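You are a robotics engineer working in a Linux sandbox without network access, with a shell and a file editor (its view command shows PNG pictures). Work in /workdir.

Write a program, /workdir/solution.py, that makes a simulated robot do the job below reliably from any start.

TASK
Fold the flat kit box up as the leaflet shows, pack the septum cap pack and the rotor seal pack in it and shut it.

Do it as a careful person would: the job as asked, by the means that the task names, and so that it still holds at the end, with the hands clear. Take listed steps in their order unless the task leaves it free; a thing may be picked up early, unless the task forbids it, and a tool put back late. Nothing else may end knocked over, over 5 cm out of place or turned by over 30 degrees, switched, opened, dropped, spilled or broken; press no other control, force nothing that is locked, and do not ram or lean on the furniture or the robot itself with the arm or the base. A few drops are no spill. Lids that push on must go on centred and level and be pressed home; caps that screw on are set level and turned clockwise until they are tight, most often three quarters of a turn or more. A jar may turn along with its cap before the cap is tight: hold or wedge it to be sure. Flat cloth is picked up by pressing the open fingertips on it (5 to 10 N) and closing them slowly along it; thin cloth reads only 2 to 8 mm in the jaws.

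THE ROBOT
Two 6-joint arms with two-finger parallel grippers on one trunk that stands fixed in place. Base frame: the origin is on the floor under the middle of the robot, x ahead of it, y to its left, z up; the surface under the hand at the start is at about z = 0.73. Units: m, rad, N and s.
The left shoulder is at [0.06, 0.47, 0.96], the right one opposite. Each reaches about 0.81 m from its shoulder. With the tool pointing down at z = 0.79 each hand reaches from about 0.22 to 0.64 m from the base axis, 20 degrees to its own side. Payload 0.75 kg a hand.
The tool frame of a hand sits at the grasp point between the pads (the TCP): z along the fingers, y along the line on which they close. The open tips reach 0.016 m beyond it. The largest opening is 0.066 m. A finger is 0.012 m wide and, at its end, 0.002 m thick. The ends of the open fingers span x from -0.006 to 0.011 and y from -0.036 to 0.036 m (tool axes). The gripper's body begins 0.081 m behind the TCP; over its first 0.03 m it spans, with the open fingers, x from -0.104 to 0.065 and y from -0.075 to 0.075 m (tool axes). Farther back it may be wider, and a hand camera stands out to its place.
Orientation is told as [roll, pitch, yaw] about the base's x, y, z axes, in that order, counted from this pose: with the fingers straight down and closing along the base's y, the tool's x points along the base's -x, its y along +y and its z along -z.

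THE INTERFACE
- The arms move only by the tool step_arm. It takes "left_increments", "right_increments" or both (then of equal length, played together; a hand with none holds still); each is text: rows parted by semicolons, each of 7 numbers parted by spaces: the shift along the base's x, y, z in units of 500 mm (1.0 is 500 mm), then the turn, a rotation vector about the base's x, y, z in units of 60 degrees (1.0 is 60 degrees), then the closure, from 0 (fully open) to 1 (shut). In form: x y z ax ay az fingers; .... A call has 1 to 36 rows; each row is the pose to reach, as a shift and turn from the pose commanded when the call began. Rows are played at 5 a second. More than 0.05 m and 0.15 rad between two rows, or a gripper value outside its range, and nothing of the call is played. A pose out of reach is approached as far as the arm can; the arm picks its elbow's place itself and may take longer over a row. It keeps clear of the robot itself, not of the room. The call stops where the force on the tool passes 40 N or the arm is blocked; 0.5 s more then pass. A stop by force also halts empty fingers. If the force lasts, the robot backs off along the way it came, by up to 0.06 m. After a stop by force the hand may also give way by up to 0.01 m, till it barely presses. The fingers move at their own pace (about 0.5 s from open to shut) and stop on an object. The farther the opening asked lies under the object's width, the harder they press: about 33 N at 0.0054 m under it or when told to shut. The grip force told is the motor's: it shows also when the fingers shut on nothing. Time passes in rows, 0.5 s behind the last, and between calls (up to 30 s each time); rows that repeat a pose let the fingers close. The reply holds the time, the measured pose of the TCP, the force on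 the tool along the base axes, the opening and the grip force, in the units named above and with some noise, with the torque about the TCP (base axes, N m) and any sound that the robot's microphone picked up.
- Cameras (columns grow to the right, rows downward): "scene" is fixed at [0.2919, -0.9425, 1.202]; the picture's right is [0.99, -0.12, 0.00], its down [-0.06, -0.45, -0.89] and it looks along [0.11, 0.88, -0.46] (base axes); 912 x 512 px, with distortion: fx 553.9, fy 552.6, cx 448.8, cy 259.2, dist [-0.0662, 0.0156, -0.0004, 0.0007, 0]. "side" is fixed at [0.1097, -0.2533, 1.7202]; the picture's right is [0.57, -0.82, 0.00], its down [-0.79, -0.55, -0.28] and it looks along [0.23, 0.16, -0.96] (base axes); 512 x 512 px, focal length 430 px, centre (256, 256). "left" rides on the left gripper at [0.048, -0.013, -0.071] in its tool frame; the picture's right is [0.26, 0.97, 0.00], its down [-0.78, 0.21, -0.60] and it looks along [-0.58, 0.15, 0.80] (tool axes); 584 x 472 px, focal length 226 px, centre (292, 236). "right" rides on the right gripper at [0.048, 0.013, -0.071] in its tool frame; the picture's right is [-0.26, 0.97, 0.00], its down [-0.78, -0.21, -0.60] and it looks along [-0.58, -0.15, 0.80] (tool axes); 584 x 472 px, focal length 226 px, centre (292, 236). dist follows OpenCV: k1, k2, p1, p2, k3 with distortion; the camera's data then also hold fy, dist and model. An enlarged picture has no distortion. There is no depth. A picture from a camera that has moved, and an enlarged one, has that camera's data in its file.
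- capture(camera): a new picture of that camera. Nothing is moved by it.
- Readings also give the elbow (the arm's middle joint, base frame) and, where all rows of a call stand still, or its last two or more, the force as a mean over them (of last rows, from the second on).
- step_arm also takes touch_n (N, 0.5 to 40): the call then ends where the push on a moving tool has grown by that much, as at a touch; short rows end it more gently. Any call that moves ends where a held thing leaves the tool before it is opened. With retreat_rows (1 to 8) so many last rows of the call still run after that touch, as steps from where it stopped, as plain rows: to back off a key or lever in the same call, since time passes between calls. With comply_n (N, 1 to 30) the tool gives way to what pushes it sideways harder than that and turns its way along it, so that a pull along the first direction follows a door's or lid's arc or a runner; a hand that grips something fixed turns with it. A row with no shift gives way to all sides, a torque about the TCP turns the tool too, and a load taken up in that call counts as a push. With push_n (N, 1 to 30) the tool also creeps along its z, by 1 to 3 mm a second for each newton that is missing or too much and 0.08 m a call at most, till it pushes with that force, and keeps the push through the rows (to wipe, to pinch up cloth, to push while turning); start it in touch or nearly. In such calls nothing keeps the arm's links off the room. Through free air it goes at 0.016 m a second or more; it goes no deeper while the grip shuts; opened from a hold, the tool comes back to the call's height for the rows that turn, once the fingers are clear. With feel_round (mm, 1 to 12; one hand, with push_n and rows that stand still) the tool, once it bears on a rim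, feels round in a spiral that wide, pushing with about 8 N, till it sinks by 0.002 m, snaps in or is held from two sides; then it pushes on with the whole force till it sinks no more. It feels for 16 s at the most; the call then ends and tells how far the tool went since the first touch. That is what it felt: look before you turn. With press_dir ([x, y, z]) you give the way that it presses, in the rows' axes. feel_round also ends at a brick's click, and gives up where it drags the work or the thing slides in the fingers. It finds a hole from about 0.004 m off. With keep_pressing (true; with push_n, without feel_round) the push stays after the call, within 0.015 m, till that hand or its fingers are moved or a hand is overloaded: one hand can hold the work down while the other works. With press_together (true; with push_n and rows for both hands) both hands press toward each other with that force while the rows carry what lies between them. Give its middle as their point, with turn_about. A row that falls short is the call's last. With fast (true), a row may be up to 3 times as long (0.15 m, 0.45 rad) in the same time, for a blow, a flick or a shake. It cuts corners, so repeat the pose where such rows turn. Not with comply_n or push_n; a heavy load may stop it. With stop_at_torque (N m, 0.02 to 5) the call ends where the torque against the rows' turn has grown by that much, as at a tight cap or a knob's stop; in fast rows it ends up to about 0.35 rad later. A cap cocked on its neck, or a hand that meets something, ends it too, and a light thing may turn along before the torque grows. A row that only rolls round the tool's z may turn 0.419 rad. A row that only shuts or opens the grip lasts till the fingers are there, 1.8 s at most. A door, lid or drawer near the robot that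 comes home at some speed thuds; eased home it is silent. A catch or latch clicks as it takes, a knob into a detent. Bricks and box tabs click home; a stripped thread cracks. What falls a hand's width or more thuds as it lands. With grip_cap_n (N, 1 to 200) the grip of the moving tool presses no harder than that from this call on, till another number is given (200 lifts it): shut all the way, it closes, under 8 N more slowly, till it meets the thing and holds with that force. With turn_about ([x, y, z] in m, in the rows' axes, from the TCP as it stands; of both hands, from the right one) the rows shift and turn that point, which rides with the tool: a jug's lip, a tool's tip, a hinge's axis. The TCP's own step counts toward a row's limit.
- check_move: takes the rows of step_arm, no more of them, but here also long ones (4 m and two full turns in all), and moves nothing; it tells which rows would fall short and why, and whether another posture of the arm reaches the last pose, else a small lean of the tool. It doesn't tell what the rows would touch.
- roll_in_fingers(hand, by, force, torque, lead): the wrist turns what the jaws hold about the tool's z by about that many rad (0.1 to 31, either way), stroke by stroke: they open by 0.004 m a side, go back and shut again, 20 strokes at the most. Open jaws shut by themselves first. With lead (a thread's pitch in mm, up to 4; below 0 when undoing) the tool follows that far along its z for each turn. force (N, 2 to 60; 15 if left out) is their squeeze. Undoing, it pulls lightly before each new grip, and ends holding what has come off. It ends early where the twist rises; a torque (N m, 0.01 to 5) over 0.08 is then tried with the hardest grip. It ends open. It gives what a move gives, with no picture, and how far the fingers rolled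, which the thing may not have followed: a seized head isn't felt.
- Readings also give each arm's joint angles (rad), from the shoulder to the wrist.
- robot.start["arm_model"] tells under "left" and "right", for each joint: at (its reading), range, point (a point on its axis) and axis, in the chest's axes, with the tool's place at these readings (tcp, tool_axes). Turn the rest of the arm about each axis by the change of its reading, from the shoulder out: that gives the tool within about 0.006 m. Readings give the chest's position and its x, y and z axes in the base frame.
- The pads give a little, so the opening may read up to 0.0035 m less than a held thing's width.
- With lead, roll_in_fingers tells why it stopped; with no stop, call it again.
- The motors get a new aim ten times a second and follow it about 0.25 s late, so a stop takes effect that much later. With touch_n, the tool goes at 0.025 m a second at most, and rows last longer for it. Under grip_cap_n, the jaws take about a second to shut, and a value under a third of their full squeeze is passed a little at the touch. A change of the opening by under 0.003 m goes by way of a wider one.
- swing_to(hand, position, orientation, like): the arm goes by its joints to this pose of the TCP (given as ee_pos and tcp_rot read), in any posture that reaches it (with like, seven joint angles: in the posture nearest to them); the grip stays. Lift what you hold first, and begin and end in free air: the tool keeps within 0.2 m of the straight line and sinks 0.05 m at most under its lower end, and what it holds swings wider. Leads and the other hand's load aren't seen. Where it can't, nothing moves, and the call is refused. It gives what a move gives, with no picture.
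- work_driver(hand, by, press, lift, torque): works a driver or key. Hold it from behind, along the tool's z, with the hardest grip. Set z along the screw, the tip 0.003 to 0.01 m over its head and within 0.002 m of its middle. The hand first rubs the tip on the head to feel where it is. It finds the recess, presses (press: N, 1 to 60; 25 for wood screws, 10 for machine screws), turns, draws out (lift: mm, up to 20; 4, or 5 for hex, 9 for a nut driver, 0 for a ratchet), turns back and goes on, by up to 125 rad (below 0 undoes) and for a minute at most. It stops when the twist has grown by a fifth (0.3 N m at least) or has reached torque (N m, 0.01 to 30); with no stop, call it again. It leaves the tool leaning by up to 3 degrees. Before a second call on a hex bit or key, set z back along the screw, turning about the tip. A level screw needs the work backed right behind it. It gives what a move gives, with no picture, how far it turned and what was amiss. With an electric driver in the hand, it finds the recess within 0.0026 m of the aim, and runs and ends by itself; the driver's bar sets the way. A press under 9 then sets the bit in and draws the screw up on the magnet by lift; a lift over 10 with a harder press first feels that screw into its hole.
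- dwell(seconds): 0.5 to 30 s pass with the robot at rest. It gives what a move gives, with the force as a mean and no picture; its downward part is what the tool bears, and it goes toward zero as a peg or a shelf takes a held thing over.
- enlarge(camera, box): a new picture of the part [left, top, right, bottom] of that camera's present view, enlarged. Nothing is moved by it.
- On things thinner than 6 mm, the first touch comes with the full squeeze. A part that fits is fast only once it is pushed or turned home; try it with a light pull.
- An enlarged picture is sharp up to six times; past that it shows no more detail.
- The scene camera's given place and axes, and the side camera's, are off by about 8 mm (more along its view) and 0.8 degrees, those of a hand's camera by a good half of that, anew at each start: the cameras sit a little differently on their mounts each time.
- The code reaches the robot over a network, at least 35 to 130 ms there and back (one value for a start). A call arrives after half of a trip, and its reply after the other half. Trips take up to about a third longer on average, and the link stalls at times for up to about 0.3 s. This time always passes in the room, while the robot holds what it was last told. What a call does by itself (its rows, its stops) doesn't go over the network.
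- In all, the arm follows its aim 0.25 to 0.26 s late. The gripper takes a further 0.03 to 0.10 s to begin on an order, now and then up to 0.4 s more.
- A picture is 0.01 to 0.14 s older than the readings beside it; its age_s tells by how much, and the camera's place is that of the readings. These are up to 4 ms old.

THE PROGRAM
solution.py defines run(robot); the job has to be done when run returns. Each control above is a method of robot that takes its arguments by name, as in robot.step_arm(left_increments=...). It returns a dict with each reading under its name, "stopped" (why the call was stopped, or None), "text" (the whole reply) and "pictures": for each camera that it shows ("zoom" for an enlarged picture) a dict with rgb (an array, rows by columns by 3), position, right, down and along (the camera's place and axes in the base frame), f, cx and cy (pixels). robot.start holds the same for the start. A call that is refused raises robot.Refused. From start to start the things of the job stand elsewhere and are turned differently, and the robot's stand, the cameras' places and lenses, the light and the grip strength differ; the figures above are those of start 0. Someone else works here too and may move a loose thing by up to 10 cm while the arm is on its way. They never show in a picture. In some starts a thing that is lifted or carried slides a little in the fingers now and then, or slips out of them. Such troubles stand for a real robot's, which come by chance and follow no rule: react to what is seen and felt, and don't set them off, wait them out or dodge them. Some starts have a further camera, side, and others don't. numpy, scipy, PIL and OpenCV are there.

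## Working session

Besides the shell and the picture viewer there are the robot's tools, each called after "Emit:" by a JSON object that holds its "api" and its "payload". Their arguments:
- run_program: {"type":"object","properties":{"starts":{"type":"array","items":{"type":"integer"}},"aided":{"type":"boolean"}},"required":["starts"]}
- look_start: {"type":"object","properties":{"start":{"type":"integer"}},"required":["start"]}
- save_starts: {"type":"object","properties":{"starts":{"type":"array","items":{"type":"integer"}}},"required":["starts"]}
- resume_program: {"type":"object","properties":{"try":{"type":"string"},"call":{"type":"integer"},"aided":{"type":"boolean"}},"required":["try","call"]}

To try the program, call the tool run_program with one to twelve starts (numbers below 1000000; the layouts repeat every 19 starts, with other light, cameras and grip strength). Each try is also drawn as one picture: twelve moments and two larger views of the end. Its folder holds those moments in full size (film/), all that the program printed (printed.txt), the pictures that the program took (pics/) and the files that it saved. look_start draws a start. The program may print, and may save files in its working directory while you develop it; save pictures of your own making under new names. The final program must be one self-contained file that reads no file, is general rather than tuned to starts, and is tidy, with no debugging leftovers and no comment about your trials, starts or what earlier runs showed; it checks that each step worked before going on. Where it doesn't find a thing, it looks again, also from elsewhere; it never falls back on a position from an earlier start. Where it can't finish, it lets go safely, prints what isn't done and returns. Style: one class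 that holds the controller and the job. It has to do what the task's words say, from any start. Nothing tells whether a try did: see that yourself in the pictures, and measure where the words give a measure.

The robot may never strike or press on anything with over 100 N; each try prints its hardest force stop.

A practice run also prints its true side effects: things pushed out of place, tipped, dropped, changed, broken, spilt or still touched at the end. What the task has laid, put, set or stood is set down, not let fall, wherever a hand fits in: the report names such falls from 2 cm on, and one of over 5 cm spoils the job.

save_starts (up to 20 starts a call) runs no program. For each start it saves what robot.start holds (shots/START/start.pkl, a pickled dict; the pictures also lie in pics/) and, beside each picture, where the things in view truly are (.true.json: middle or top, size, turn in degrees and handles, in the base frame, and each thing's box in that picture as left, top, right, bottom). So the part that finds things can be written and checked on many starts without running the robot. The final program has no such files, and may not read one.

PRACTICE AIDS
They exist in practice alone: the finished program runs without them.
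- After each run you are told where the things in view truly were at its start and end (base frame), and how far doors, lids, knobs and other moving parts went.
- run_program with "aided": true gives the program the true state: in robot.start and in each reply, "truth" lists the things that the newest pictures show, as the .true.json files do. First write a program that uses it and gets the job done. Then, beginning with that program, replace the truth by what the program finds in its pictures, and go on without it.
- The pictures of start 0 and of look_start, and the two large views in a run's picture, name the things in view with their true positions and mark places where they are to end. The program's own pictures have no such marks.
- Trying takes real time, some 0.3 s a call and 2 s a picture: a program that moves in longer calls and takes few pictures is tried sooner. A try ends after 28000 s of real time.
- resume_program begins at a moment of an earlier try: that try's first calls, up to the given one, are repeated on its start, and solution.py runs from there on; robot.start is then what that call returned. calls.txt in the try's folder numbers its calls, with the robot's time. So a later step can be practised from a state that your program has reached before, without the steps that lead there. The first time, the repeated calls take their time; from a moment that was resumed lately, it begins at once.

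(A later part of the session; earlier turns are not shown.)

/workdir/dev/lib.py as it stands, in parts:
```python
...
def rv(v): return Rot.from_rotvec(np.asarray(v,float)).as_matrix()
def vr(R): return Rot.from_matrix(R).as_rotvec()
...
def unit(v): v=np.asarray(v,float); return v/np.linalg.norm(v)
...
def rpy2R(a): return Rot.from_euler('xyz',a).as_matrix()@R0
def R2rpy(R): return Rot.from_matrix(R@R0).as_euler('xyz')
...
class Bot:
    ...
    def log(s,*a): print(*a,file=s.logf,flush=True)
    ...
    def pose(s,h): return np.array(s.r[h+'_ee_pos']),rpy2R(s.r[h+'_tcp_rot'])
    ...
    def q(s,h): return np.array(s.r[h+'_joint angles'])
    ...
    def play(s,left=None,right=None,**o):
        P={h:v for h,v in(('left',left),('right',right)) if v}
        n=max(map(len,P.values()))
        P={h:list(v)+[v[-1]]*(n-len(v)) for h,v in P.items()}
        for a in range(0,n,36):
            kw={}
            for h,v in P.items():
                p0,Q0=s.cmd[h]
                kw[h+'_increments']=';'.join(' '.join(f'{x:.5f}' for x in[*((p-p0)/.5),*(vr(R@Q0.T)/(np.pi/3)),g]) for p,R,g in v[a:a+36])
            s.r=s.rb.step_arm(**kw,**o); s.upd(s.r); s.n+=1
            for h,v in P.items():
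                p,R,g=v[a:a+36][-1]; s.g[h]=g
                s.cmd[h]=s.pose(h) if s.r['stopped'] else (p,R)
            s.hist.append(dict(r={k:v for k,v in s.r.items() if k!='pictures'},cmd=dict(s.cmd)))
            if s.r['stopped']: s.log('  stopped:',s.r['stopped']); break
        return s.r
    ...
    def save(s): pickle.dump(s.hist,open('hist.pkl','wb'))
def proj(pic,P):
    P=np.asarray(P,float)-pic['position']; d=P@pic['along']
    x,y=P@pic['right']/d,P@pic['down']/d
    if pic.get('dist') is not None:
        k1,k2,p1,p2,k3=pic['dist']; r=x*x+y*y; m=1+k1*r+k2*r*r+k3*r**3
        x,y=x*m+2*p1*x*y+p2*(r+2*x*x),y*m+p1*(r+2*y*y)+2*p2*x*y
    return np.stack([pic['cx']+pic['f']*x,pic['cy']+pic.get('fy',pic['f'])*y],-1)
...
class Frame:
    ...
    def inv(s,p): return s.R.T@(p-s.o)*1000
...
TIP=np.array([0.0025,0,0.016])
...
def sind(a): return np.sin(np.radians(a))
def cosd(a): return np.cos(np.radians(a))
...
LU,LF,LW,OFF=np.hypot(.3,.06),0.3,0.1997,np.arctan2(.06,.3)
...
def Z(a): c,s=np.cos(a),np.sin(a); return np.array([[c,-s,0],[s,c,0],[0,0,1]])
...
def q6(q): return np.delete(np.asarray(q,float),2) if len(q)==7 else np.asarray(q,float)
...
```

View /workdir/tmp/a.png

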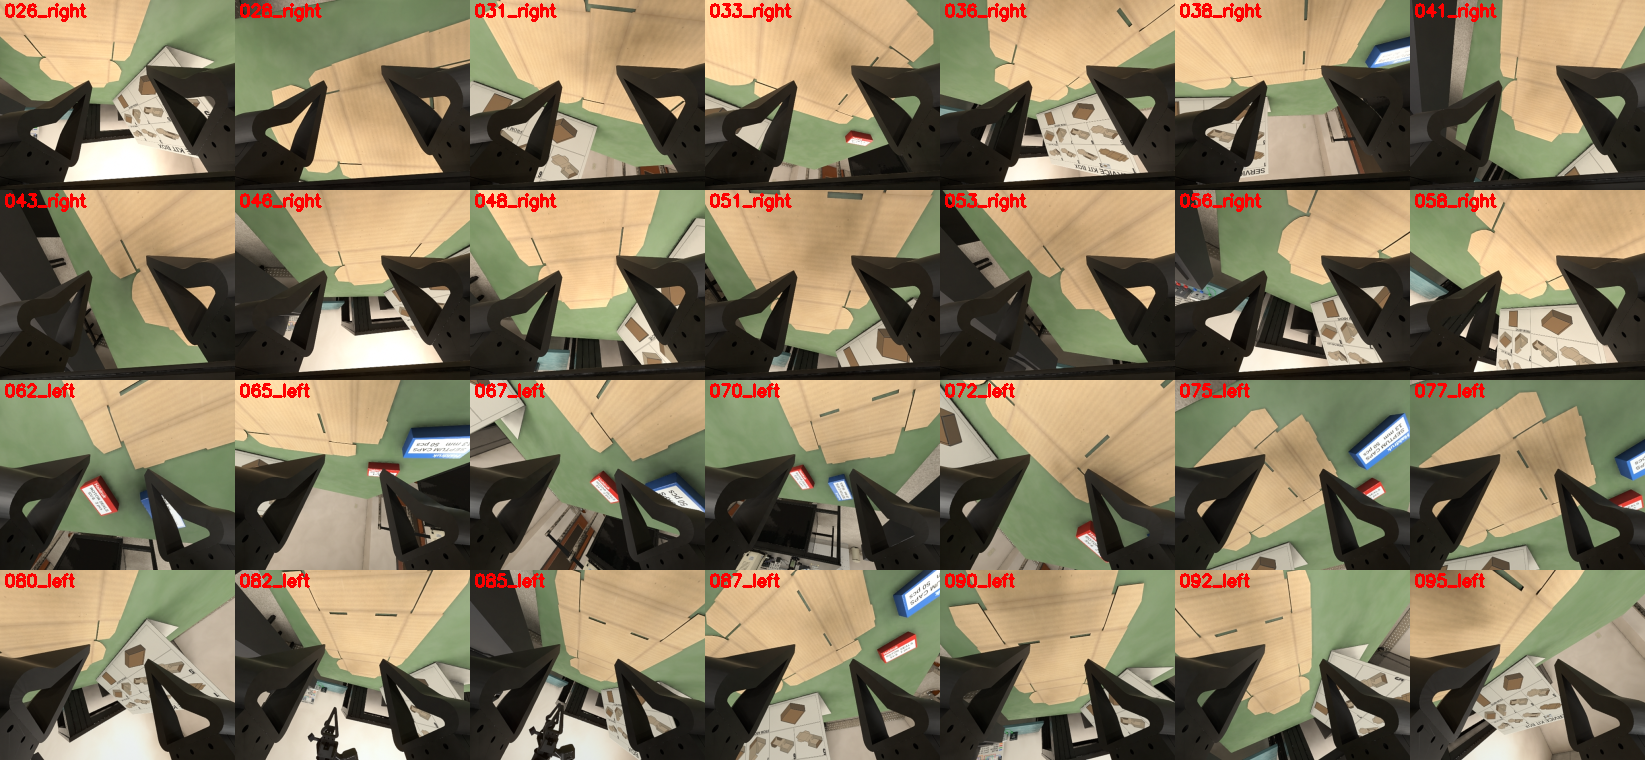

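```bash
cd /workdir; cat > dev/box.py <<'EOF'
from lib import *
from scipy import ndimage
TH=3.0
def sym(h): return h+[(-x,y) for x,y in h[::-1]]
# name: parent, hinge point, outward direction, outline (mm, flat)
PAN={'base':(None,None,None,sym([(81.5,-71.7),(81.5,71.6)]))}
PAN['front']=('base',(0,71.6),(0,1),sym([(81.5,71.6),(83,78),(83,119.8)]))
PAN['top']=('front',(0,119.8),(0,1),sym([(78.5,119.8),(78.5,126.3)]))
PAN['inner']=('top',(0,126.3),(0,1),sym([(78.5,126.3),(76,173),(63,173),(60.5,176),(29,176),(27,173)]))
PAN['back']=('base',(0,-71.7),(0,-1),sym([(81,-119.5),(81,-71.7)]))
PAN['lid']=('back',(0,-119.5),(0,-1),sym([(77,-252.4),(77,-119.5)]))
PAN['flap']=('lid',(0,-252.4),(0,-1),sym([(60,-291),(71.5,-252.4)]))
for n,s in(('+',1),('-',-1)):
    m=lambda P:[(s*x,y) for x,y in P][::s]
    PAN['side'+n]=('base',(s*81.5,0),(s,0),m([(81.5,-68.2),(129.3,-68.2),(129.3,68.2),(81.5,68.2)]))
    PAN['fear'+n]=('side'+n,(0,68.2),(0,1),m([(84.5,68.2),(127.5,68.2),(127.5,108.5),(118,128),(84.5,128)]))
    PAN['bear'+n]=('side'+n,(0,-68.2),(0,-1),m([(84.5,-123),(117.5,-123),(127.5,-103),(127.5,-68.2),(84.5,-68.2)]))
    PAN['wing'+n]=('lid',(s*76.7,0),(s,0),m([(76.7,-245),(116,-230),(116,-169),(108,-153),(100,-141.5),(91,-132),(83,-126.5),(76.7,-126)]))
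TRUE={'front':'front wall','top':'wall top','inner':'inner wall','back':'back wall','lid':'lid','flap':'lid flap'}
for n,w in(('+','left'),('-','right')): TRUE.update({'side'+n:w+' side','fear'+n:w+' front ear','bear'+n:w+' back ear','wing'+n:w+' lid wing'})
def frames(ang):
    T={'base':np.eye(4)}
    for n,(par,p,d,_) in PAN.items():
        if par is None: continue
        M=np.eye(4); R=rv(np.array([d[1],-d[0],0])*np.radians(ang.get(n,0))); o=np.array([*p,TH/2]); M[:3,:3]=R; M[:3,3]=o-R@o; T[n]=T[par]@M
    return T
def truepose(T):
    A=[];Bv=[]
    for n,c in {'flat kit box':(0,0),'back wall':(0,-95.8),'front wall':(0,95.8),'inner wall':(0,150.3),'lid':(0,-186.4),'lid flap':(0,-272.3),'left side':(105.5,0),'right side':(-105.5,0),'left back ear':(105.5,-95.1),'right back ear':(-105.5,-95.1),'left front ear':(105.5,97.5),'right front ear':(-105.5,97.5),'left lid wing':(95,-189.3),'right lid wing':(-95,-189.3)}.items():
        if n in T: A.append(complex(*c)/1000); Bv.append(complex(*T[n]['centre'][:2]))
    A=np.array(A);Bv=np.array(Bv); r=np.sum((Bv-Bv.mean())*np.conj(A-A.mean())); r/=abs(r); o=Bv.mean()-r*A.mean()
    return np.array([o.real,o.imag,np.angle(r)])
def outline(step=4):
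    from matplotlib_free import inside
def inside(poly,P):
    x,y=P[...,0],P[...,1]; c=np.zeros(x.shape,bool)
    for (a,b),(e,f) in zip(poly,poly[1:]+poly[:1]):
        if b!=f: c^=((b>y)!=(f>y))&(x<(e-a)*(y-b)/(f-b)+a)
    return c
def flat_samples(step=4):
    P=[];N=[];ID=[]
    polys=[(n,v[3]) for n,v in PAN.items()]+[('slot',[(26,63),(26,68),(63,68),(63,63)]),('slot',[(-63,63),(-63,68),(-26,68),(-26,63)])]
    for n,poly in polys:
        for k,(a,b) in enumerate(zip(poly,poly[1:]+poly[:1])):
            a=np.array(a,float);b=np.array(b,float);L=np.linalg.norm(b-a);d=(b-a)/L;m=max(1,int(L/step))
            for t in (np.arange(m)+.5)/m:
                p=a+(b-a)*t; nn=np.array([d[1],-d[0]])
                if n=='slot' or not any(inside(v[3],p+nn*1.) for v in PAN.values()): P.append([*p,TH]);N.append([*nn,0]);ID.append((n,k))
    return np.array(P),np.array(N),ID
def classes(rgb):
    f=cv2.GaussianBlur(rgb.astype('f'),(0,0),.7)+4; R,G,Bl=f[...,0],f[...,1],f[...,2]
    a=np.log(R/G); b=np.log(G/Bl); sg=lambda x:1/(1+np.exp(-np.clip(x,-20,20)))
    green=sg((-a-.05)/.02)*sg((b-.08)/.03)*sg((G-30)/5)
    card=sg((a+.03)/.02)*sg((b-.1)/.03)*sg((R-95)/10)*sg((.55-a)/.03)
    return card,green,f
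def moved(pic,x):
    E=rv(x[3:6]); q=dict(pic); q['position']=pic['position']+x[:3]
    for k in('right','down','along'): q[k]=E@pic[k]
    return q
def samp(im,uv): return cv2.remap(im,(uv[...,0]-.5).astype('f'),(uv[...,1]-.5).astype('f'),cv2.INTER_LINEAR,borderMode=cv2.BORDER_CONSTANT,borderValue=0)
FP,FN,FID=flat_samples()
def fitcam(pic,pose,sp=.012,sr=.07):
    card,green,f=classes(pic['rgb']); Rb=Z(pose[2]); o=np.array([pose[0],pose[1],.73])
    P=o+FP@Rb.T/1000; N=FN@Rb.T; x=np.zeros(6); H,W=card.shape; lum=f[...,0]
    prior=np.array([1/sp]*3+[1/sr]*3)
    for Wd in [45,35,25,18,12,8,5,4,3,3]:
        c=moved(pic,x); dep=(P-c['position'])@c['along']; u=proj(c,P)
        T=np.cross(N,[0,0,1]); t=proj(c,P+T*1e-3)-u; n=np.stack([t[:,1],-t[:,0]],1); n/=np.linalg.norm(n,axis=1)[:,None]
        n*=np.sign(np.sum(n*(proj(c,P+N*1e-3)-u),1))[:,None]
        ok=(dep>.03)&(u[:,0]>3)&(u[:,0]<W-3)&(u[:,1]>3)&(u[:,1]<H-3)
        ts=np.arange(-Wd-14,Wd+14.1,.5); uv=u[:,None]+n[:,None]*ts[None,:,None]
        C=samp(card,uv); G=samp(green,uv); L=samp(lum,uv)
        box=lambda A,a,b:ndimage.uniform_filter1d(A,b-a,axis=1)[:,np.clip(np.arange(len(ts))+(a+b)//2,0,len(ts)-1)]
        gn=np.maximum.reduce([box(G,k,k+4) for k in(2,6,10,14,18)])
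        sc=box(C,-8,-2)*(1-box(C,2,5))*gn*np.clip((box(L,-3,-1)-box(L,1,3))/(box(L,-3,-1)+10)*4,0,1)
        gr=(np.roll(L,1,1)-np.roll(L,-1,1)); sc=sc*np.clip(gr,0,None)**.5*np.exp(-.5*(ts/Wd/1.2)**2)*(np.abs(ts)<=Wd)
        k=sc.argmax(1); i=np.arange(len(k)); ok&=sc[i,k]>1
        m=u+n*ts[k][:,None]
        for it in range(3):
            res=lambda x:np.sum((proj(moved(pic,x),P[ok])-m[ok])*n[ok],1)
            r=res(x); J=np.stack([(res(x+d*1e-5)-r)/1e-5 for d in np.eye(6)],1); s=max(.6,Wd/5)
            w=1/(1+(r/s)**2)/s**2/4
            A=J.T@(J*w[:,None])+np.diag(prior**2); x=x-np.linalg.solve(A,J.T@(w*r)+prior**2*x)
    return x,A,dict(u=proj(moved(pic,x),P),ok=ok,r=r,n=n,dep=dep)
EOF
cat > dev/cal1.py <<'EOF'
import sys;sys.path.insert(0,'/workdir/dev')
from box import *
import collections
out=[];ims=[];acc=collections.defaultdict(list)
for run in sys.argv[1:]:
    C=pickle.load(open(f'/workdir/runs/{run}/cal.pkl','rb')); pose=truepose(C['T'])
    for d in C['D']:
        x,A,I=fitcam(d['pic'],pose); h=d['h']
        p,R=np.array(d['r'][h+'_ee_pos']),rpy2R(d['r'][h+'_tcp_rot'])
        t=p+R@TIP; c=d['pic']['position']; dt=c+x[:3]+rv(x[3:])@(t-c)-t
        print(run,h[0],'tip',(dt*1000).round(1),'rot',np.degrees(x[3:]).round(1),'n',I['ok'].sum(),'res',np.median(np.abs(I['r'])).round(2),'sd',(np.sqrt(np.diag(np.linalg.inv(A)))[:3]*1000).round(1))
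        out.append(dict(run=run,h=h,x=x,A=A,q=q6(d['r'][h+'_joint angles']),pic={k:v for k,v in d['pic'].items() if k!='rgb'},p=p,R=R))
        im=d['pic']['rgb'][...,::-1].copy()
        for u,o,z in zip(I['u'],I['ok'],I['dep']):
            if z>.03 and np.abs(u).max()<1e3: cv2.circle(im,tuple(u.astype(int)),2,(255,0,0) if o else (0,0,255),-1)
        ims.append(cv2.resize(im,(234,189),interpolation=cv2.INTER_AREA))
        for j,r in zip(np.where(I['ok'])[0],I['r']):
            if abs(r)<3: acc[FID[j]].append(r*I['dep'][j]/226*1000)
pickle.dump(out,open('/workdir/tmp/cal.pkl','wb'))
cv2.imwrite('/workdir/tmp/a.png',np.vstack([np.hstack(ims[i:i+7]) for i in range(0,28,7)]))
print({k:round(float(np.median(v)),1) for k,v in acc.items() if len(v)>20 and abs(np.median(v))>.25})
EOF
time python3 dev/cal1.py 010_start17 010_start4
```

```text
010_start17 r tip [3.4 0.1 3.7] rot [ 1.1  1.3 -2. ] n 149 res 0.01 sd [1.1 0.4 0.8]
010_start17 r tip [3.3 4.  2.6] rot [ 1.4  1.1 -1.6] n 131 res 0.02 sd [1.  0.3 0.3]
010_start17 r tip [5.8 0.3 5.4] rot [ 0.9  1.3 -1.4] n 76 res 0.02 sd [5.  1.6 1.5]
010_start17 r tip [4.5 2.2 2.8] rot [ 0.9  1.1 -1.2] n 85 res 0.06 sd [1.1 0.7 0.2]
010_start17 r tip [ 1.2 -0.2  1.8] rot [ 1.1  1.3 -1.1] n 115 res 0.16 sd [1.1 0.8 0.4]
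010_start17 r tip [ 0.4 -3.1  3.1] rot [ 1.5  0.9 -1.4] n 150 res 0.48 sd [1.  0.7 0.4]
010_start17 r tip [6.2 3.  3.9] rot [ 1.   1.2 -1.7] n 145 res 0.04 sd [0.9 0.9 0.7]
010_start17 r tip [ 4.5 -1.9  2.3] rot [ 1.   0.7 -2. ] n 117 res 0.02 sd [0.8 0.5 0.8]
010_start17 r tip [-1.8 -2.7  3.7] rot [ 2.4  0.9 -1.1] n 83 res 0.02 sd [2.3 3.4 1.3]
010_start17 r tip [ 5.  -0.3  2.2] rot [ 1.   1.  -1.8] n 81 res 0.02 sd [1.8 1.1 1. ]
010_start17 r tip [-3.3 -8.1 -1. ] rot [ 0.8  1.4 -1.8] n 157 res 0.03 sd [0.7 0.5 0.4]
010_start17 r tip [ 0.2 -4.4  0.4] rot [ 1.2  1.  -1.8] n 110 res 0.01 sd [2.1 1.5 1. ]
010_start17 r tip [ 0.3 -2.4  3.7] rot [ 0.8  0.3 -2.5] n 121 res 0.02 sd [3.4 1.6 0.9]
010_start17 r tip [ 2.1 -3.3  3.4] rot [ 0.6  1.7 -1.1] n 112 res 0.03 sd [0.9 1.5 1.5]
010_start17 l tip [-13.6  -5.2   1.6] rot [ 1.7 -5.9 -4.6] n 126 res 0.21 sd [0.8 0.7 0.2]
010_start17 l tip [ -3.8 -12.5   8.1] rot [-0.3 -5.1 -6.2] n 161 res 0.07 sd [0.4 0.4 0.5]
010_start17 l tip [-5.9 -9.3  6.2] rot [ 1.3 -5.8 -4.9] n 150 res 0.01 sd [1.1 0.4 0.6]
010_start17 l tip [-1.7 -5.6  1.5] rot [ 1.  -5.7 -3.7] n 109 res 0.01 sd [1.1 0.6 0.4]
010_start17 l tip [-14.9 -26.1  12.1] rot [ 0.2 -3.  -7.1] n 98 res 0.03 sd [1.6 1.2 1. ]
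010_start17 l tip [ -1.9 -10.3   8.1] rot [ 0.7 -5.4 -4.9] n 88 res 0.07 sd [3.3 2.7 1.3]
010_start17 l tip [ -6.6 -20.9  13.5] rot [ 0.1 -5.  -6.5] n 216 res 0.03 sd [0.8 0.3 0.7]
010_start17 l tip [-0.3 -6.5  0.6] rot [-0.1 -5.6 -4.9] n 249 res 0.08 sd [0.3 0.2 0.3]
010_start17 l tip [-2.  -5.   1.1] rot [ 0.2  0.2 -2.7] n 31 res 0.82 sd [ 8.6 11.6  9.5]
010_start17 l tip [-6.4 -8.5  4.8] rot [ 0.5 -6.3 -3.9] n 183 res 0.47 sd [0.9 0.5 0.4]
010_start17 l tip [ -9.3 -22.2  14.2] rot [ 0.8 -1.6 -4.9] n 89 res 0.07 sd [2.8 2.6 2.3]
010_start17 l tip [ -3.2 -11.3   7.6] rot [ 0.  -6.1 -4.1] n 198 res 0.04 sd [0.7 0.4 0.5]
010_start17 l tip [-5.3 -8.   2. ] rot [-0.4 -6.2 -3.4] n 141 res 0.02 sd [0.9 1.2 1. ]
010_start17 l tip [-16.6 -20.1  11. ] rot [ 0.4 -4.1 -7.3] n 120 res 0.04 sd [0.7 0.4 0.4]
010_start4 r tip [-3.2  4.3  6.1] rot [ 0.8 -1.9 -1.9] n 167 res 0.02 sd [1.1 0.7 1. ]
010_start4 r tip [3.2 3.2 6.7] rot [-0.7 -1.3 -1.4] n 154 res 0.04 sd [0.4 0.5 0.5]
010_start4 r tip [-2.3  4.6  8.1] rot [ 0.9 -0.9 -1.5] n 150 res 0.02 sd [0.6 0.5 0.8]
010_start4 r tip [-1.   2.2  7.4] rot [ 0.3 -0.8 -1.9] n 150 res 0.03 sd [1.1 0.6 0.3]
010_start4 r tip [-3.6  5.3  8.2] rot [ 1.2 -1.2 -1.3] n 195 res 0.45 sd [0.8 0.6 0.4]
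010_start4 r tip [-6.6  3.   8.8] rot [ 1.3  0.  -1.5] n 159 res 0.02 sd [0.9 0.7 0.7]
010_start4 r tip [ 2.2 -2.1  4.9] rot [-0.8 -0.4 -1.9] n 171 res 0.01 sd [1.6 1.  0.2]
010_start4 r tip [ 2.1 -1.7  7. ] rot [-0.6 -0.3 -1.8] n 111 res 0.11 sd [1.6 1.5 1.9]
010_start4 r tip [-2.8  7.   6.3] rot [ 0.9 -1.8 -1.2] n 155 res 0.01 sd [1.1 2.2 0.7]
010_start4 r tip [-0.3  1.5  7.3] rot [ 0.1 -0.6 -2. ] n 147 res 0.03 sd [1.6 0.9 0.3]
010_start4 r tip [-1.9  2.5  7.9] rot [-0.1 -1.4 -2. ] n 199 res 0.03 sd [0.5 0.3 0.2]
010_start4 r tip [3.2 0.9 9.4] rot [-0.1 -0.3 -2. ] n 112 res 0.02 sd [2.9 2.1 3. ]
010_start4 r tip [0.7 7.5 5.2] rot [-0.3 -1.5 -1.6] n 117 res 0.02 sd [1.2 0.9 1.3]
010_start4 r tip [-0.8  4.5  6.3] rot [ 0.2 -1.7 -1.5] n 160 res 0.04 sd [0.9 0.6 0.7]
010_start4 l tip [-1.4 -3.2  0.9] rot [2.6 0.4 0.5] n 97 res 0.06 sd [2.1 1.9 0.4]
010_start4 l tip [-0.4 -0.1  1. ] rot [ 1.4 -1.4  1.7] n 147 res 0.05 sd [0.9 0.8 1. ]
010_start4 l tip [ 1.1 -3.4  1.4] rot [ 1.  -0.9  1.2] n 96 res 0.04 sd [1.8 1.5 0.7]
010_start4 l tip [ 5.1 -1.9  1.8] rot [ 2.9 -0.8  2.2] n 158 res 0.1 sd [1.7 1.1 0.5]
010_start4 l tip [-5.6 -2.4 -1. ] rot [2.4 0.8 0.7] n 116 res 0.03 sd [1.1 0.5 0.4]
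010_start4 l tip [-2.7  7.5  3.3] rot [ 3.5 -1.3  1.5] n 222 res 0.03 sd [0.8 0.5 0.6]
010_start4 l tip [-3.1  7.6  2.7] rot [ 3.6 -1.1  1.6] n 253 res 0.09 sd [0.5 0.4 0.4]
010_start4 l tip [-4.6 10.2  0.7] rot [1.6 0.2 2.5] n 97 res 0.02 sd [4.7 1.7 6.1]
010_start4 l tip [-5.9  9.1 -6.3] rot [ 2.5  2.1 -0.2] n 253 res 0.01 sd [0.9 0.3 0.3]
010_start4 l tip [-8.2  7.3 -5. ] rot [ 2.2  2.2 -0.5] n 235 res 0.0 sd [0.7 0.4 0.3]
010_start4 l tip [-3.7  6.6  1.4] rot [ 2.9 -0.8  2.4] n 238 res 0.36 sd [0.7 0.7 0.3]
010_start4 l tip [-0.6 11.3 -2.2] rot [2.3 0.2 1.3] n 248 res 0.02 sd [0.5 0.2 0.2]
010_start4 l tip [ 2.  11.1  1.2] rot [ 1.5 -0.9  2.3] n 238 res 0.03 sd [0.9 0.5 0.7]
010_start4 l tip [-0.6  5.5  2.3] rot [ 0.1 -1.4  2.3] n 79 res 0.01 sd [1.1 0.8 1.9]
{('inner', 2): 0.3, ('fear+', 3): -0.3, ('bear-', 3): -0.4, ('wing-', 1): -0.4, ('wing-', 2): -0.7, ('wing-', 3): -0.5, ('front', 2): -0.8, ('top', 0): -0.4, ('back', 3): -0.4, ('fear+', 4): -0.4, ('bear+', 0): -0.3, ('wing+', 3): -0.5, ('wing+', 4): -1.0, ('bear-', 4): -0.6, ('fear-', 0): -0.4, ('fear-', 4): -0.3, ('slot', 1): -1.0, ('slot', 2): -0.5, ('wing+', 2): -0.5, ('wing+', 5): -0.8, ('lid', 3): 0.6, ('back', 2): -0.4, ('slot', 0): -0.6}
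real	0m4.223s
user	0m4.092s
sys	0m0.365s
```

View /workdir/tmp/a.png

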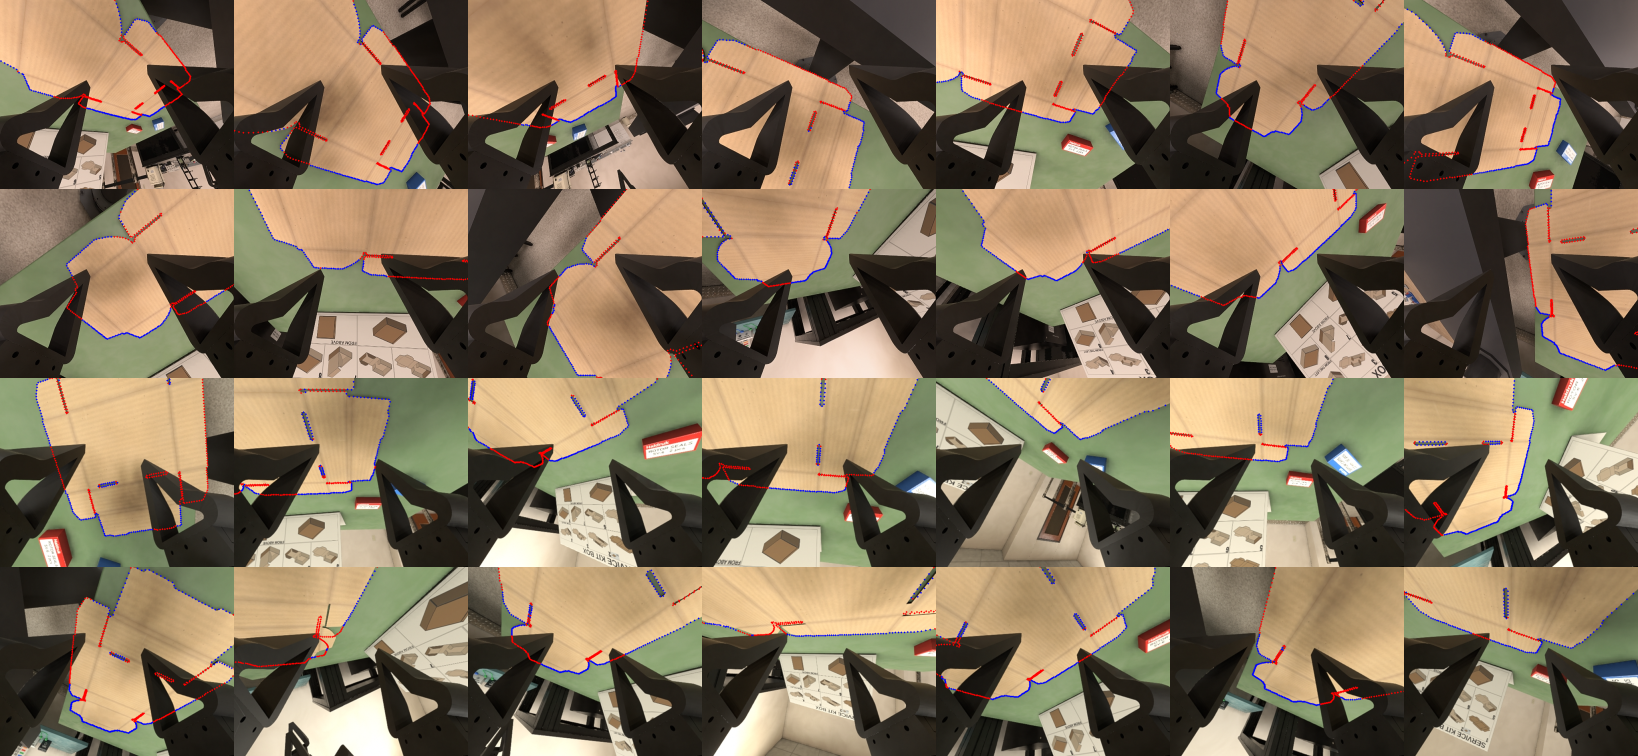

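```bash
cd /workdir; cat > dev/cal2.py <<'EOF'
import sys;sys.path.insert(0,'/workdir/dev')
from box import *
from scipy.optimize import least_squares
O=pickle.load(open('/workdir/tmp/cal.pkl','rb'))
def gtorque(h,q):
    # rough gravity torques from point masses
    def U(q):
        p,R,e,w=fk(h,q,True)
        return 9.81*(.8*(SH[h][2]*.3+e[2]*.7)+.75*(e[2]+w[2])/2+.75*(w+R@[-.02,0,.09])[2])
    return -np.array([(U(q+d*1e-4)-U(q-d*1e-4))/2e-4 for d in np.eye(6)])
def pred(d,th,mode):
    h=d['h'];q=d['q'];g=d['g']
    dq=th[:6].copy()
    if 'c' in mode: dq+=th[12:18]*g
    if 'b' in mode: dq+=th[18:24]*np.tanh(g/.05)
    p0,Q0=fk(h,q);p1,Q1=fk(h,q+dq)
    if 's' in mode: p1=p1+th[24:27]; E=rv([*th[27:29],0]); p1=SH[h]+E@(p1-SH[h]); Q1=E@Q1
    cl=d['R'].T@(d['pic']['position']-d['p'])
    c=p1+Q1@(cl+th[6:9])-(p0+Q0@cl); E=Q1@rv(th[9:12])@Q0.T
    return np.r_[c,vr(E)]
SIG=np.r_[[.05]*6,[.004]*3,[.01]*3,[.01,.005,.005,.05,.05,.05],[.02]*6,[.004]*3,[.01]*2]
for run in sorted({d['run'] for d in O}):
  for h in('right','left'):
    D=[d for d in O if d['run']==run and d['h']==h and np.sqrt(np.linalg.inv(d['A'])[0,0])<.006]
    for d in D: d['g']=gtorque(h,d['q']); d['L']=np.linalg.cholesky(np.linalg.inv(np.linalg.inv(d['A'])+np.diag([.0005**2]*3+[.002**2]*3))).T
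    for mode in['','c','cb','cbs']:
        f=lambda th:np.concatenate([d['L']@(pred(d,th,mode)-d['x']) for d in D]+[th/SIG])
        s=least_squares(f,np.zeros(29),x_scale=SIG,loss='soft_l1',f_scale=2); th=s.x
        E=[]
        for d in D:
            e=d['x']-pred(d,th,mode); t=d['p']+d['R']@TIP-d['pic']['position']; E.append(np.r_[(e[:3]+np.cross(e[3:],t))*1000,np.degrees(e[3:])])
        print(run,h[0],f'{mode:3}','cost %.0f'%s.cost,'rms',np.sqrt(np.mean(np.square(E),0)).round(2),'off',(th[:6]*1000).round(),'cam',(th[6:12]*1000).round(),*([(th[12:18]*1000).round(1)] if mode else []),*([(th[18:24]*1000).round()] if 'b' in mode else []))
print(D[0]['g'],D[1]['g'],D[2]['g'])
EOF
python3 dev/cal2.py
```

```text
010_start17 r     cost 35 rms [1.61 0.92 0.8  0.38 0.28 0.28] off [-14.  -2.   5.  33.  -0.  -3.] cam [-3. -1. -3. -0. -0. -0.]
010_start17 r c   cost 25 rms [1.49 0.89 0.87 0.34 0.3  0.26] off [-14.  -1.  -5.  34.   0.  -3.] cam [-3. -1. -2. -2. -1. -0.] [ 0.  -0.4  4.2 16.3  0.8 13.5]
010_start17 r cb  cost 24 rms [1.46 0.93 0.87 0.32 0.31 0.28] off [-14.  -1.  -3.  34.   1.  -3.] cam [-3. -1. -2. -2. -1. -0.] [-0.  -0.4  3.8  8.1  5.2  1. ] [-0. -0. -1.  2. -1.  1.]
010_start17 r cbs cost 16 rms [1.44 0.94 0.82 0.32 0.29 0.28] off [-8.  4. -1. 37.  0.  1.] cam [-3. -1. -2.  0. -1. -0.] [ 0.  -0.2  2.6  4.8  1.5  8.7] [-0.  1. -0.  2.  0.  0.]
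010_start17 l     cost 68 rms [3.54 0.93 0.62 0.27 0.79 0.59] off [ 49.  -3.   7. -88. -49.  -5.] cam [ 1.  2. -6. -5. -7. -0.]
010_start17 l c   cost 65 rms [3.51 0.84 0.55 0.28 0.76 0.58] off [ 49.   2.  -8. -87. -50.  -6.] cam [ 0.  3. -6. -6. -7. -0.] [-0.  -0.8  5.6  5.7  0.5  9.5]
010_start17 l cb  cost 64 rms [3.42 0.81 0.52 0.27 0.78 0.59] off [ 49.   1.  -6. -86. -51.  -6.] cam [ 0.  3. -5. -6. -7. -0.] [-0.  -0.8  5.2 -8.9 -1.7  7.8] [-0.  0. -1.  3.  1.  1.]
010_start17 l cbs cost 40 rms [3.13 0.38 0.44 0.13 0.82 0.5 ] off [ 33.   2.  -2. -95. -47. -19.] cam [ 0.  2. -5. -4. -7.  0.] [-0.   0.2  0.1  3.4  4.7  8.1] [-0.  0. -0.  1.  1.  3.]
010_start4 r     cost 45 rms [0.9  1.3  1.07 0.29 0.15 0.2 ] off [  9.  -2.   5.  -8. -13.  44.] cam [-0. -1. -8.  0.  0.  2.]
010_start4 r c   cost 39 rms [0.83 1.19 0.99 0.3  0.17 0.19] off [ 10.  -9.  -3. -10. -13.  46.] cam [-1. -0. -7.  1.  0.  2.] [ 0.   0.5  3.6  9.3  2.5 41.6]
010_start4 r cb  cost 38 rms [0.83 1.19 1.   0.31 0.18 0.2 ] off [ 10.  -8.  -2. -10. -13.  47.] cam [-1. -0. -7.  1.  0.  2.] [-0.   0.5  3.5  7.3  3.  -2.1] [-0. -1. -0.  1.  0.  5.]
010_start4 r cbs cost 25 rms [0.63 0.68 1.07 0.26 0.17 0.16] off [  5.  13. -17. -15. -12.  44.] cam [-0. -0. -8.  2. -1.  2.] [-0.  -0.6  3.6 -2.1 -1.7 -5.9] [ 0.  2. -3.  0.  1.  2.]
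010_start4 l     cost 60 rms [1.31 0.88 1.23 0.28 0.52 0.17] off [  6.  15. -21. -41.  40.  47.] cam [ 5. -3. -3. -1.  3. -1.]
010_start4 l c   cost 51 rms [1.24 0.86 1.05 0.29 0.51 0.16] off [  6.  35. -31. -41.  42.  47.] cam [ 6. -3. -6.  0.  3. -1.] [  0.   -1.5   1.  -15.3  -9.3  11.2]
010_start4 l cb  cost 48 rms [1.23 0.76 1.06 0.32 0.51 0.17] off [  6.  30. -28. -41.  41.  47.] cam [ 5. -3. -5.  0.  3. -1.] [ -0.   -1.6   1.6 -26.5 -14.3 -12.2] [ 0.  5. -4.  3.  2.  1.]
010_start4 l cbs cost 14 rms [1.01 0.57 1.27 0.21 0.27 0.22] off [ 14.  15. -14. -38.  34.  53.] cam [ 6. -3. -2.  1. -3. -2.] [ 0.  -0.9  3.7 -2.1 -3.5 -3.7] [ 0.  2. -2.  1.  1. -2.]
[-0.      7.4771  2.8758  0.0712  0.1388  0.0343] [-0.      7.3243  2.9657  0.3178  0.0568  0.0069] [-0.      7.0952  2.8296  0.2653  0.0601  0.0744]
```

```bash
cd /workdir
cat > dev/ctl.py <<'EOF'
from box import *
from scipy.optimize import least_squares
KJ=np.array([43,200,170,10.4,37,10.4]); BAND=np.array([.002,.011,.010,.004,.006,.004])
SIGC=np.r_[[.03,.012,.012,.05,.05,.05],[.004]*3,[.008]*3,[.005]*3,[.008]*2]
def tfk(h,q,th):
    p,R=fk(h,q6(q)+th[:6]); E=rv([*th[15:17],0]); return SH[h]+E@(p-SH[h])+th[12:15],E@R
def tik(h,p,R,th):
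    E=rv([*th[15:17],0]); q=ik(h,SH[h]+E.T@(p-th[12:15]-SH[h]),E.T@R); return None if q is None else q-th[:6]
def campred(d,th):
    p0,Q0=fk(d['h'],d['q']);p1,Q1=tfk(d['h'],d['q'],th); cl=d['R'].T@(d['c']-d['p'])
    return np.r_[p1+Q1@(cl+th[6:9])-(p0+Q0@cl),vr(Q1@rv(th[9:12])@Q0.T)]
class Ctl(Bot):
    def __init__(s,robot,state=None):
        super().__init__(robot)
        s.th={h:np.zeros(17) for h in s.cmd}; s.obs={h:[] for h in s.cmd}; s.f={h:np.zeros(3) for h in s.cmd}; s.bias={h:np.zeros(6) for h in s.cmd}
        s.des={h:s.true(h) for h in s.cmd}; s.marks={}; s.base=0
        if state: s.__dict__.update(pickle.load(open(f'/workdir/runs/{state[0]}/marks.pkl','rb'))[state[1]]); s.n=state[1]
    def mark(s,tag=''):
        import copy
        s.marks[s.n]=copy.deepcopy({k:getattr(s,k) for k in('th','obs','f','bias','des','cmd','g','T')}); pickle.dump(s.marks,open('marks.pkl','wb')); s.log('MARK',s.n,tag)
    def true(s,h): p,R=tfk(h,s.q(h),s.th[h]); return p+R@TIP,R
    def qof(s,h,t,R): return tik(h,t-R@TIP,R,s.th[h])
    def ok(s,h,t,R,m=.05):
        q=s.qof(h,t,R); return q is not None and min((q-QLO).min(),(QHI-q).min())>m and q[4]>.25 and q[2]>.4
    def swing(s,h,t,R):
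        p,Q=fk(h,s.qof(h,t,R)); s.r=s.rb.swing_to(hand=h,position=list(p),orientation=list(R2rpy(Q))); s.n+=1; s.upd(s.r); s.cmd[h]=(p,Q); s.des[h]=(t,R)
    def seg(s,h,t=None,R=None,g=None,F=None,v=.15,w=.6,n=1,start=None):
        t0,Q0,g0,F0=start or (*s.des[h],s.g[h],s.f[h])
        t=t0 if t is None else np.asarray(t,float); R=Q0 if R is None else R; g=g0 if g is None else g; F=F0 if F is None else np.asarray(F,float)
        d=vr(R@Q0.T); n=int(max(n,np.ceil(np.linalg.norm(t-t0)/(v*.2)),np.ceil(np.linalg.norm(d)/(w*.2)),np.ceil(np.linalg.norm(F-F0)/6)))
        return [(t0+(t-t0)*k/n,rv(d*k/n)@Q0,g,F0+(F-F0)*k/n) for k in range(1,n+1)]
    def path(s,h,*legs):
        L=[]
        for k in legs: L+=s.seg(h,start=L[-1] if L else None,**k)
        return L
    def run(s,ff=1,**paths):
        rows={}
        for h,L in paths.items():
            qp=s.qof(h,*s.des[h]); sg=np.zeros(6); rows[h]=[]
            for t,R,g,F in L:
                q=s.qof(h,t,R)
                if q is None or (q>QHI).any() or (q<QLO).any(): raise RuntimeError(f'unreachable {h} {t} {q}')
                sg=np.clip(sg+(q-qp)/.002,-1,1); qp=q
                qc=q+ff*BAND*sg+s.bias[h]
                if F.any(): qc=qc+jac(h,q,TIP)[:3].T@F/KJ
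                rows[h].append((*fk(h,qc),g))
            s.des[h]=L[-1][:2]; s.f[h]=L[-1][3]
        s.play(**rows)
        if s.r['stopped']:
            for h in paths: s.des[h]=s.true(h); s.f[h]=np.zeros(3)
    def mv(s,h,t=None,R=None,ff=1,**k): s.run(ff=ff,**{h:s.seg(h,t,R,**k)})
    def jmv(s,h,t,R,g=None):
        qa=s.qof(h,*s.des[h]); q=s.qof(h,t,R); n=int(np.abs(q-qa).max()/.08)+3; L=[]
        for i in range(1,n+1): p,Q=tfk(h,qa+(q-qa)*i/n,s.th[h]); L.append((p+Q@TIP,Q,s.g[h] if g is None else g,np.zeros(3)))
        s.run(**{h:L})
    def err(s,h): return q6(s.q(h))-s.qof(h,*s.des[h])
    def trim(s,h):
        s.bias[h]=s.bias[h]-s.err(h)
    def observe(s,h,pose):
        pic=s.cap(h); p,R=s.pose(h); d=dict(h=h,q=q6(s.q(h)),p=p,R=R,c=pic['position'])
        x0=campred(d,s.th[h]); x,A,I=fitcam(moved(pic,x0),pose,*((.004,.02) if len(s.obs[h])>3 else (.012,.07)))
        d['x']=np.r_[x0[:3]+x[:3],vr(rv(x[3:])@rv(x0[3:]))]; d['L']=np.linalg.cholesky(np.linalg.inv(np.linalg.inv(A)+np.diag([.0005**2]*3+[.002**2]*3))).T
        t=s.true(h)[0]-pic['position']; s.log('obs',h,I['ok'].sum(),((x[:3]+np.cross(x[3:],t))*1000).round(1),np.degrees(x[3:]).round(1),'qerr',(s.err(h)*1000).round())
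        s.obs[h].append(d); qd=s.qof(h,*s.des[h])
        f=lambda th:np.concatenate([d['L']@(campred(d,th)-d['x']) for d in s.obs[h]]+[th/SIGC])
        s.th[h]=least_squares(f,s.th[h],x_scale=SIGC,loss='soft_l1',f_scale=2).x
        p,R=tfk(h,qd,s.th[h]); s.des[h]=(p+R@TIP,R)
class TB(Frame):
    def __init__(s,b,flat=True):
        if flat: s.pose=truepose(b.T)
        else:
            t=b.T['flat kit box']; A=np.array(b.T['left side']['pivot'])-b.T['right side']['pivot']; Bv=np.array(b.T['front wall']['pivot'])-b.T['back wall']['pivot']
            s.pose=np.array([*t['centre'][:2],np.angle(complex(*A[:2])+complex(*Bv[:2])*-1j)])
        s.o=np.array([*s.pose[:2],.73]); s.R=Z(s.pose[2])
def aim(tilt,az,roll):
    """fingers point down, leaning by tilt so that the tip is toward azimuth az; roll = azimuth of tool y minus 90"""
    z=np.array([sind(tilt)*cosd(az),sind(tilt)*sind(az),-cosd(tilt)])
    return rv(np.radians(tilt)*np.array([sind(az),-cosd(az),0]))@rz(roll)@R0
def ang(b): return {k:b.T[v]['now'] for k,v in TRUE.items() if v in b.T}
def angs(b): return ' '.join(f'{k}={v:.0f}' for k,v in ang(b).items() if abs(v)>.5)
EOF
cat > solution.py <<'EOF'
import sys; sys.path.insert(0,'/workdir/dev')
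from ctl import *
def run(robot):
    b=Ctl(robot); B=TB(b)
    b.swing('right',np.array([.33,-.3,.95]),R0); b.swing('left',np.array([.33,.3,.95]),R0); b.cap('side'); B=TB(b)
    for h,sg in(('right',-1),('left',1)):
        y0=-70 if h=='right' else 110
        for x,y,z,tl,az,ro in [(0,0,150,10,50,0),(-30,0,110,15,0,60),(40,20,90,25,60,120),(20,-50,80,25,130,70),(-40,-10,70,20,90,-20),(60,-20,70,30,80,-60),(-60,0,60,10,20,30),(30,0,60,30,20,80)]:
            t=B.p(x,y0-sg*y,z); R=aim(tl,-sg*az,-sg*ro)
            while not b.ok(h,t,R): t=t+unit((SH[h]-t)*[1,1,0])*.01; b.log('in')
            b.jmv(h,t,R); b.observe(h,B.pose)
        b.jmv(h,np.array([.33,sg*.3,.95]),R0,g=1); b.log((b.th[h]*1000).round())
    b.mark(); b.save()
EOF
```

```text
(no output)
```

Emit:
{"api": "run_program", "payload": {"starts": [4], "aided": true}}

```text
start 4: the program crashed; ended at 45 s after 27 calls; force stops 0; side effects: none; picture: runs/011_start4/film.png
truly, at the start (base frame, m): flat kit box middle [0.373, -0.091, 0.731], turned -164.0 degrees; septum cap pack middle [0.349, 0.176, 0.742], turned -64.0 degrees; flat kit box inside top [0.374, -0.093, 0.733], turned -164.0 degrees; rotor seal pack middle [0.469, 0.15, 0.741], turned 113.0 degrees; flat kit box right side middle [0.272, -0.121, 0.731], turned to -0.0 degrees (shut 90.0, open 0.0); flat kit box front wall middle [0.346, 0.001, 0.731], turned to -0.0 degrees (shut 90.0, open 0.0); flat kit box back wall middle [0.4, -0.183, 0.731], turned to -0.0 degrees (shut 90.0, open 0.0); flat kit box right front ear middle [0.245, -0.027, 0.731], turned to -0.0 degrees (shut 90.0, open 0.0); flat kit box right back ear middle [0.298, -0.212, 0.731], turned to 0.0 degrees (shut 90.0, open 0.0);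 flat kit box wall top middle [0.339, 0.027, 0.731], turned to -0.0 degrees (shut 90.0, open 0.0); flat kit box left side middle [0.475, -0.062, 0.731], turned to -0.0 degrees (shut 90.0, open 0.0); flat kit box inner wall middle [0.331, 0.053, 0.731], turned to 0.0 degrees (shut 90.0, open 0.0); flat kit box left front ear middle [0.447, 0.032, 0.731], turned to -0.0 degrees (shut 90.0, open 0.0); flat kit box left back ear middle [0.501, -0.153, 0.731], turned to 0.0 degrees (shut 90.0, open 0.0); flat kit box lid middle [0.425, -0.27, 0.731], turned to 0.0 degrees (shut 90.0, open 0.0); flat kit box right lid wing middle [0.335, -0.3, 0.731], turned to 0.0 degrees (shut 90.0, open 0.0)
truly, at the end (base frame, m): flat kit box middle [0.373, -0.091, 0.731], turned -164.0 degrees; septum cap pack middle [0.349, 0.176, 0.742], turned -64.0 degrees; flat kit box inside top [0.374, -0.093, 0.733], turned -164.0 degrees; rotor seal pack middle [0.469, 0.15, 0.741], turned 113.0 degrees; flat kit box front wall middle [0.346, 0.001, 0.731], turned to -0.0 degrees (shut 90.0, open 0.0); flat kit box wall top middle [0.339, 0.027, 0.731], turned to -0.0 degrees (shut 90.0, open 0.0); flat kit box inner wall middle [0.331, 0.053, 0.731], turned to 0.0 degrees (shut 90.0, open 0.0); flat kit box left front ear middle [0.447, 0.032, 0.731], turned to -0.0 degrees (shut 90.0, open 0.0); flat kit box left side middle [0.475, -0.062, 0.731], turned to -0.0 degrees (shut 90.0, open 0.0); flat kit box right front ear middle [0.245, -0.027, 0.731], turned to -0.0 degrees (shut 90.0, open 0.0); flat kit box right side middle [0.272, -0.121, 0.731], turned to -0.0 degrees (shut 90.0, open 0.0); flat kit box back wall middle [0.4, -0.183, 0.731], turned to -0.0 degrees (shut 90.0,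 open 0.0); flat kit box left back ear middle [0.501, -0.153, 0.731], turned to 0.0 degrees (shut 90.0, open 0.0); flat kit box right lid wing middle [0.335, -0.3, 0.731], turned to 0.0 degrees (shut 90.0, open 0.0); flat kit box right back ear middle [0.298, -0.212, 0.731], turned to 0.0 degrees (shut 90.0, open 0.0); flat kit box lid middle [0.425, -0.27, 0.731], turned to 0.0 degrees (shut 90.0, open 0.0)
truly, parts that move: flat kit box right side turns from 90 (shut) to 0 (open) degrees: -0 at the start, -0 to -0 on the way, -0 at the end; flat kit box front wall turns from 90 (shut) to 0 (open) degrees: -0 at the start, -0 to -0 on the way, -0 at the end; flat kit box back wall turns from 90 (shut) to 0 (open) degrees: -0 at the start, -0 to -0 on the way, -0 at the end; flat kit box right front ear turns from 90 (shut) to 0 (open) degrees: -0 at the start, -0 to -0 on the way, -0 at the end; flat kit box right back ear turns from 90 (shut) to 0 (open) degrees: 0 at the start, 0 to 0 on the way, 0 at the end; flat kit box wall top turns from 90 (shut) to 0 (open) degrees: -0 at the start, -0 to -0 on the way, -0 at the end; flat kit box left side turns from 90 (shut) to 0 (open) degrees: -0 at the start, -0 to -0 on the way, -0 at the end; flat kit box inner wall turns from 90 (shut) to 0 (open) degrees: 0 at the start, 0 to 0 on the way, 0 at the end
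Traceback (most recent call last):
  File "solution.py", line 11, in run
    b.jmv(h,t,R); b.observe(h,B.pose)
    ~~~~~^^^^^^^
  File "/workdir/dev/ctl.py", line 55, in jmv
    s.run(**{h:L})
    ~~~~~^^^^^^^^^
  File "/workdir/dev/ctl.py", line 48, in run
    s.play(**rows)
    ~~~~~~^^^^^^^^
  File "/workdir/dev/lib.py", line 39, in play
    s.r=s.rb.step_arm(**kw,**o); s.upd(s.r); s.n+=1
        ~~~~~~~~~~~~~^^^^^^^^^^
Refused: row 1 steps farther than a row can; nothing moved
```

```bash
cd /workdir; cut -c1-150 $(ls -d runs/* | tail -1)/log.txt; tail -1 $(ls -d runs/* | tail -1)/calls.txt
```

```text
obs right 234 [-0.1  0.4  7.6] [ 0.3 -0.1 -1.9] qerr [ 4. 16. -1.  1.  8.  7.]
obs right 186 [-3.   3.7  1.2] [ 0.3 -0.2  0.2] qerr [ 2. 17. 10. -2. -2.  1.]
obs right 142 [ 3.4 -1.3 -0.7] [-0.4 -0.   0.2] qerr [ 3. 17.  3. -9. -4.  7.]
obs right 164 [ 1.  -1.3 -0.5] [ 0.1 -0.3 -0.2] qerr [-1. 23. -5. -4.  5.  4.]
obs right 215 [0.3 0.7 0.7] [-0.1  0.2  0.1] qerr [-3. 12. 11.  5.  2. -6.]
obs right 130 [-1.5  0.1  0.3] [-0.1 -0.2 -0.2] qerr [-2. 18.  2.  0.  7. -6.]
obs right 159 [-0.  -0.  -0.4] [ 0.1 -0.2  0.1] qerr [ 3. 20.  4. -2. -6.  1.]
obs right 123 [-1.8 -0.  -0.2] [-0.1 -0.3 -0.3] qerr [  5.  19.  -3.   8.   4. -11.]
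[  4.  -0.  -1. -14. -13.  42.  -0.  -0.  -8.   1.  -0.   1.  -3.   0.   1.   1.   6.]
obs left 136 [-2.   2.6  1.3] [ 2.7 -0.   1.6] qerr [ 3. 26.  1. -2.  2. -2.]
obs left 249 [ 1.4  6.3 -0.5] [-0.2 -0.2 -0. ] qerr [-1. 18. 10.  1. -2. -1.]
obs left 233 [-1.1 -0.2 -1.1] [ 0.6  0.3 -0.1] qerr [ 0. 27.  6. -6. -2.  5.]
26 44.9 s capture
```

```bash
cd /workdir; python3 - <<'EOF'
s=open('dev/lib.py').read()
s=s.replace("""        for a in range(0,n,36):
            kw={}""","""        Q={h:[] for h in P}
        for i in range(n):
            A={h:(Q[h][-1][:2] if i else s.cmd[h]) for h in P}
            m=int(max(max(np.linalg.norm(P[h][i][0]-A[h][0])/.047,np.linalg.norm(vr(P[h][i][1]@A[h][1].T))/.143) for h in P))+1
            for h in P:
                p,R,g=P[h][i]; d=vr(R@A[h][1].T); Q[h]+=[(A[h][0]+(p-A[h][0])*k/m,rv(d*k/m)@A[h][1],g) for k in range(1,m+1)]
        P=Q; n=max(map(len,P.values()))
        for a in range(0,n,36):
            kw={}""")
open('dev/lib.py','w').write(s)
s=open('dev/ctl.py').read()
s=s.replace("qc=q+ff*BAND*sg+s.bias[h]","qc=q+ff*BAND*sg+s.bias[h]-sag(q)")
s=s.replace("class Ctl(Bot):","""def sag(q):
    a=np.sin(q[1]+OFF); e=np.sin(q[1]+q[2]); return np.array([0,.013*a+.007*e,.003*e,0,0,0])
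class Ctl(Bot):""")
open('dev/ctl.py','w').write(s)
EOF
```

```text
(no output)
```

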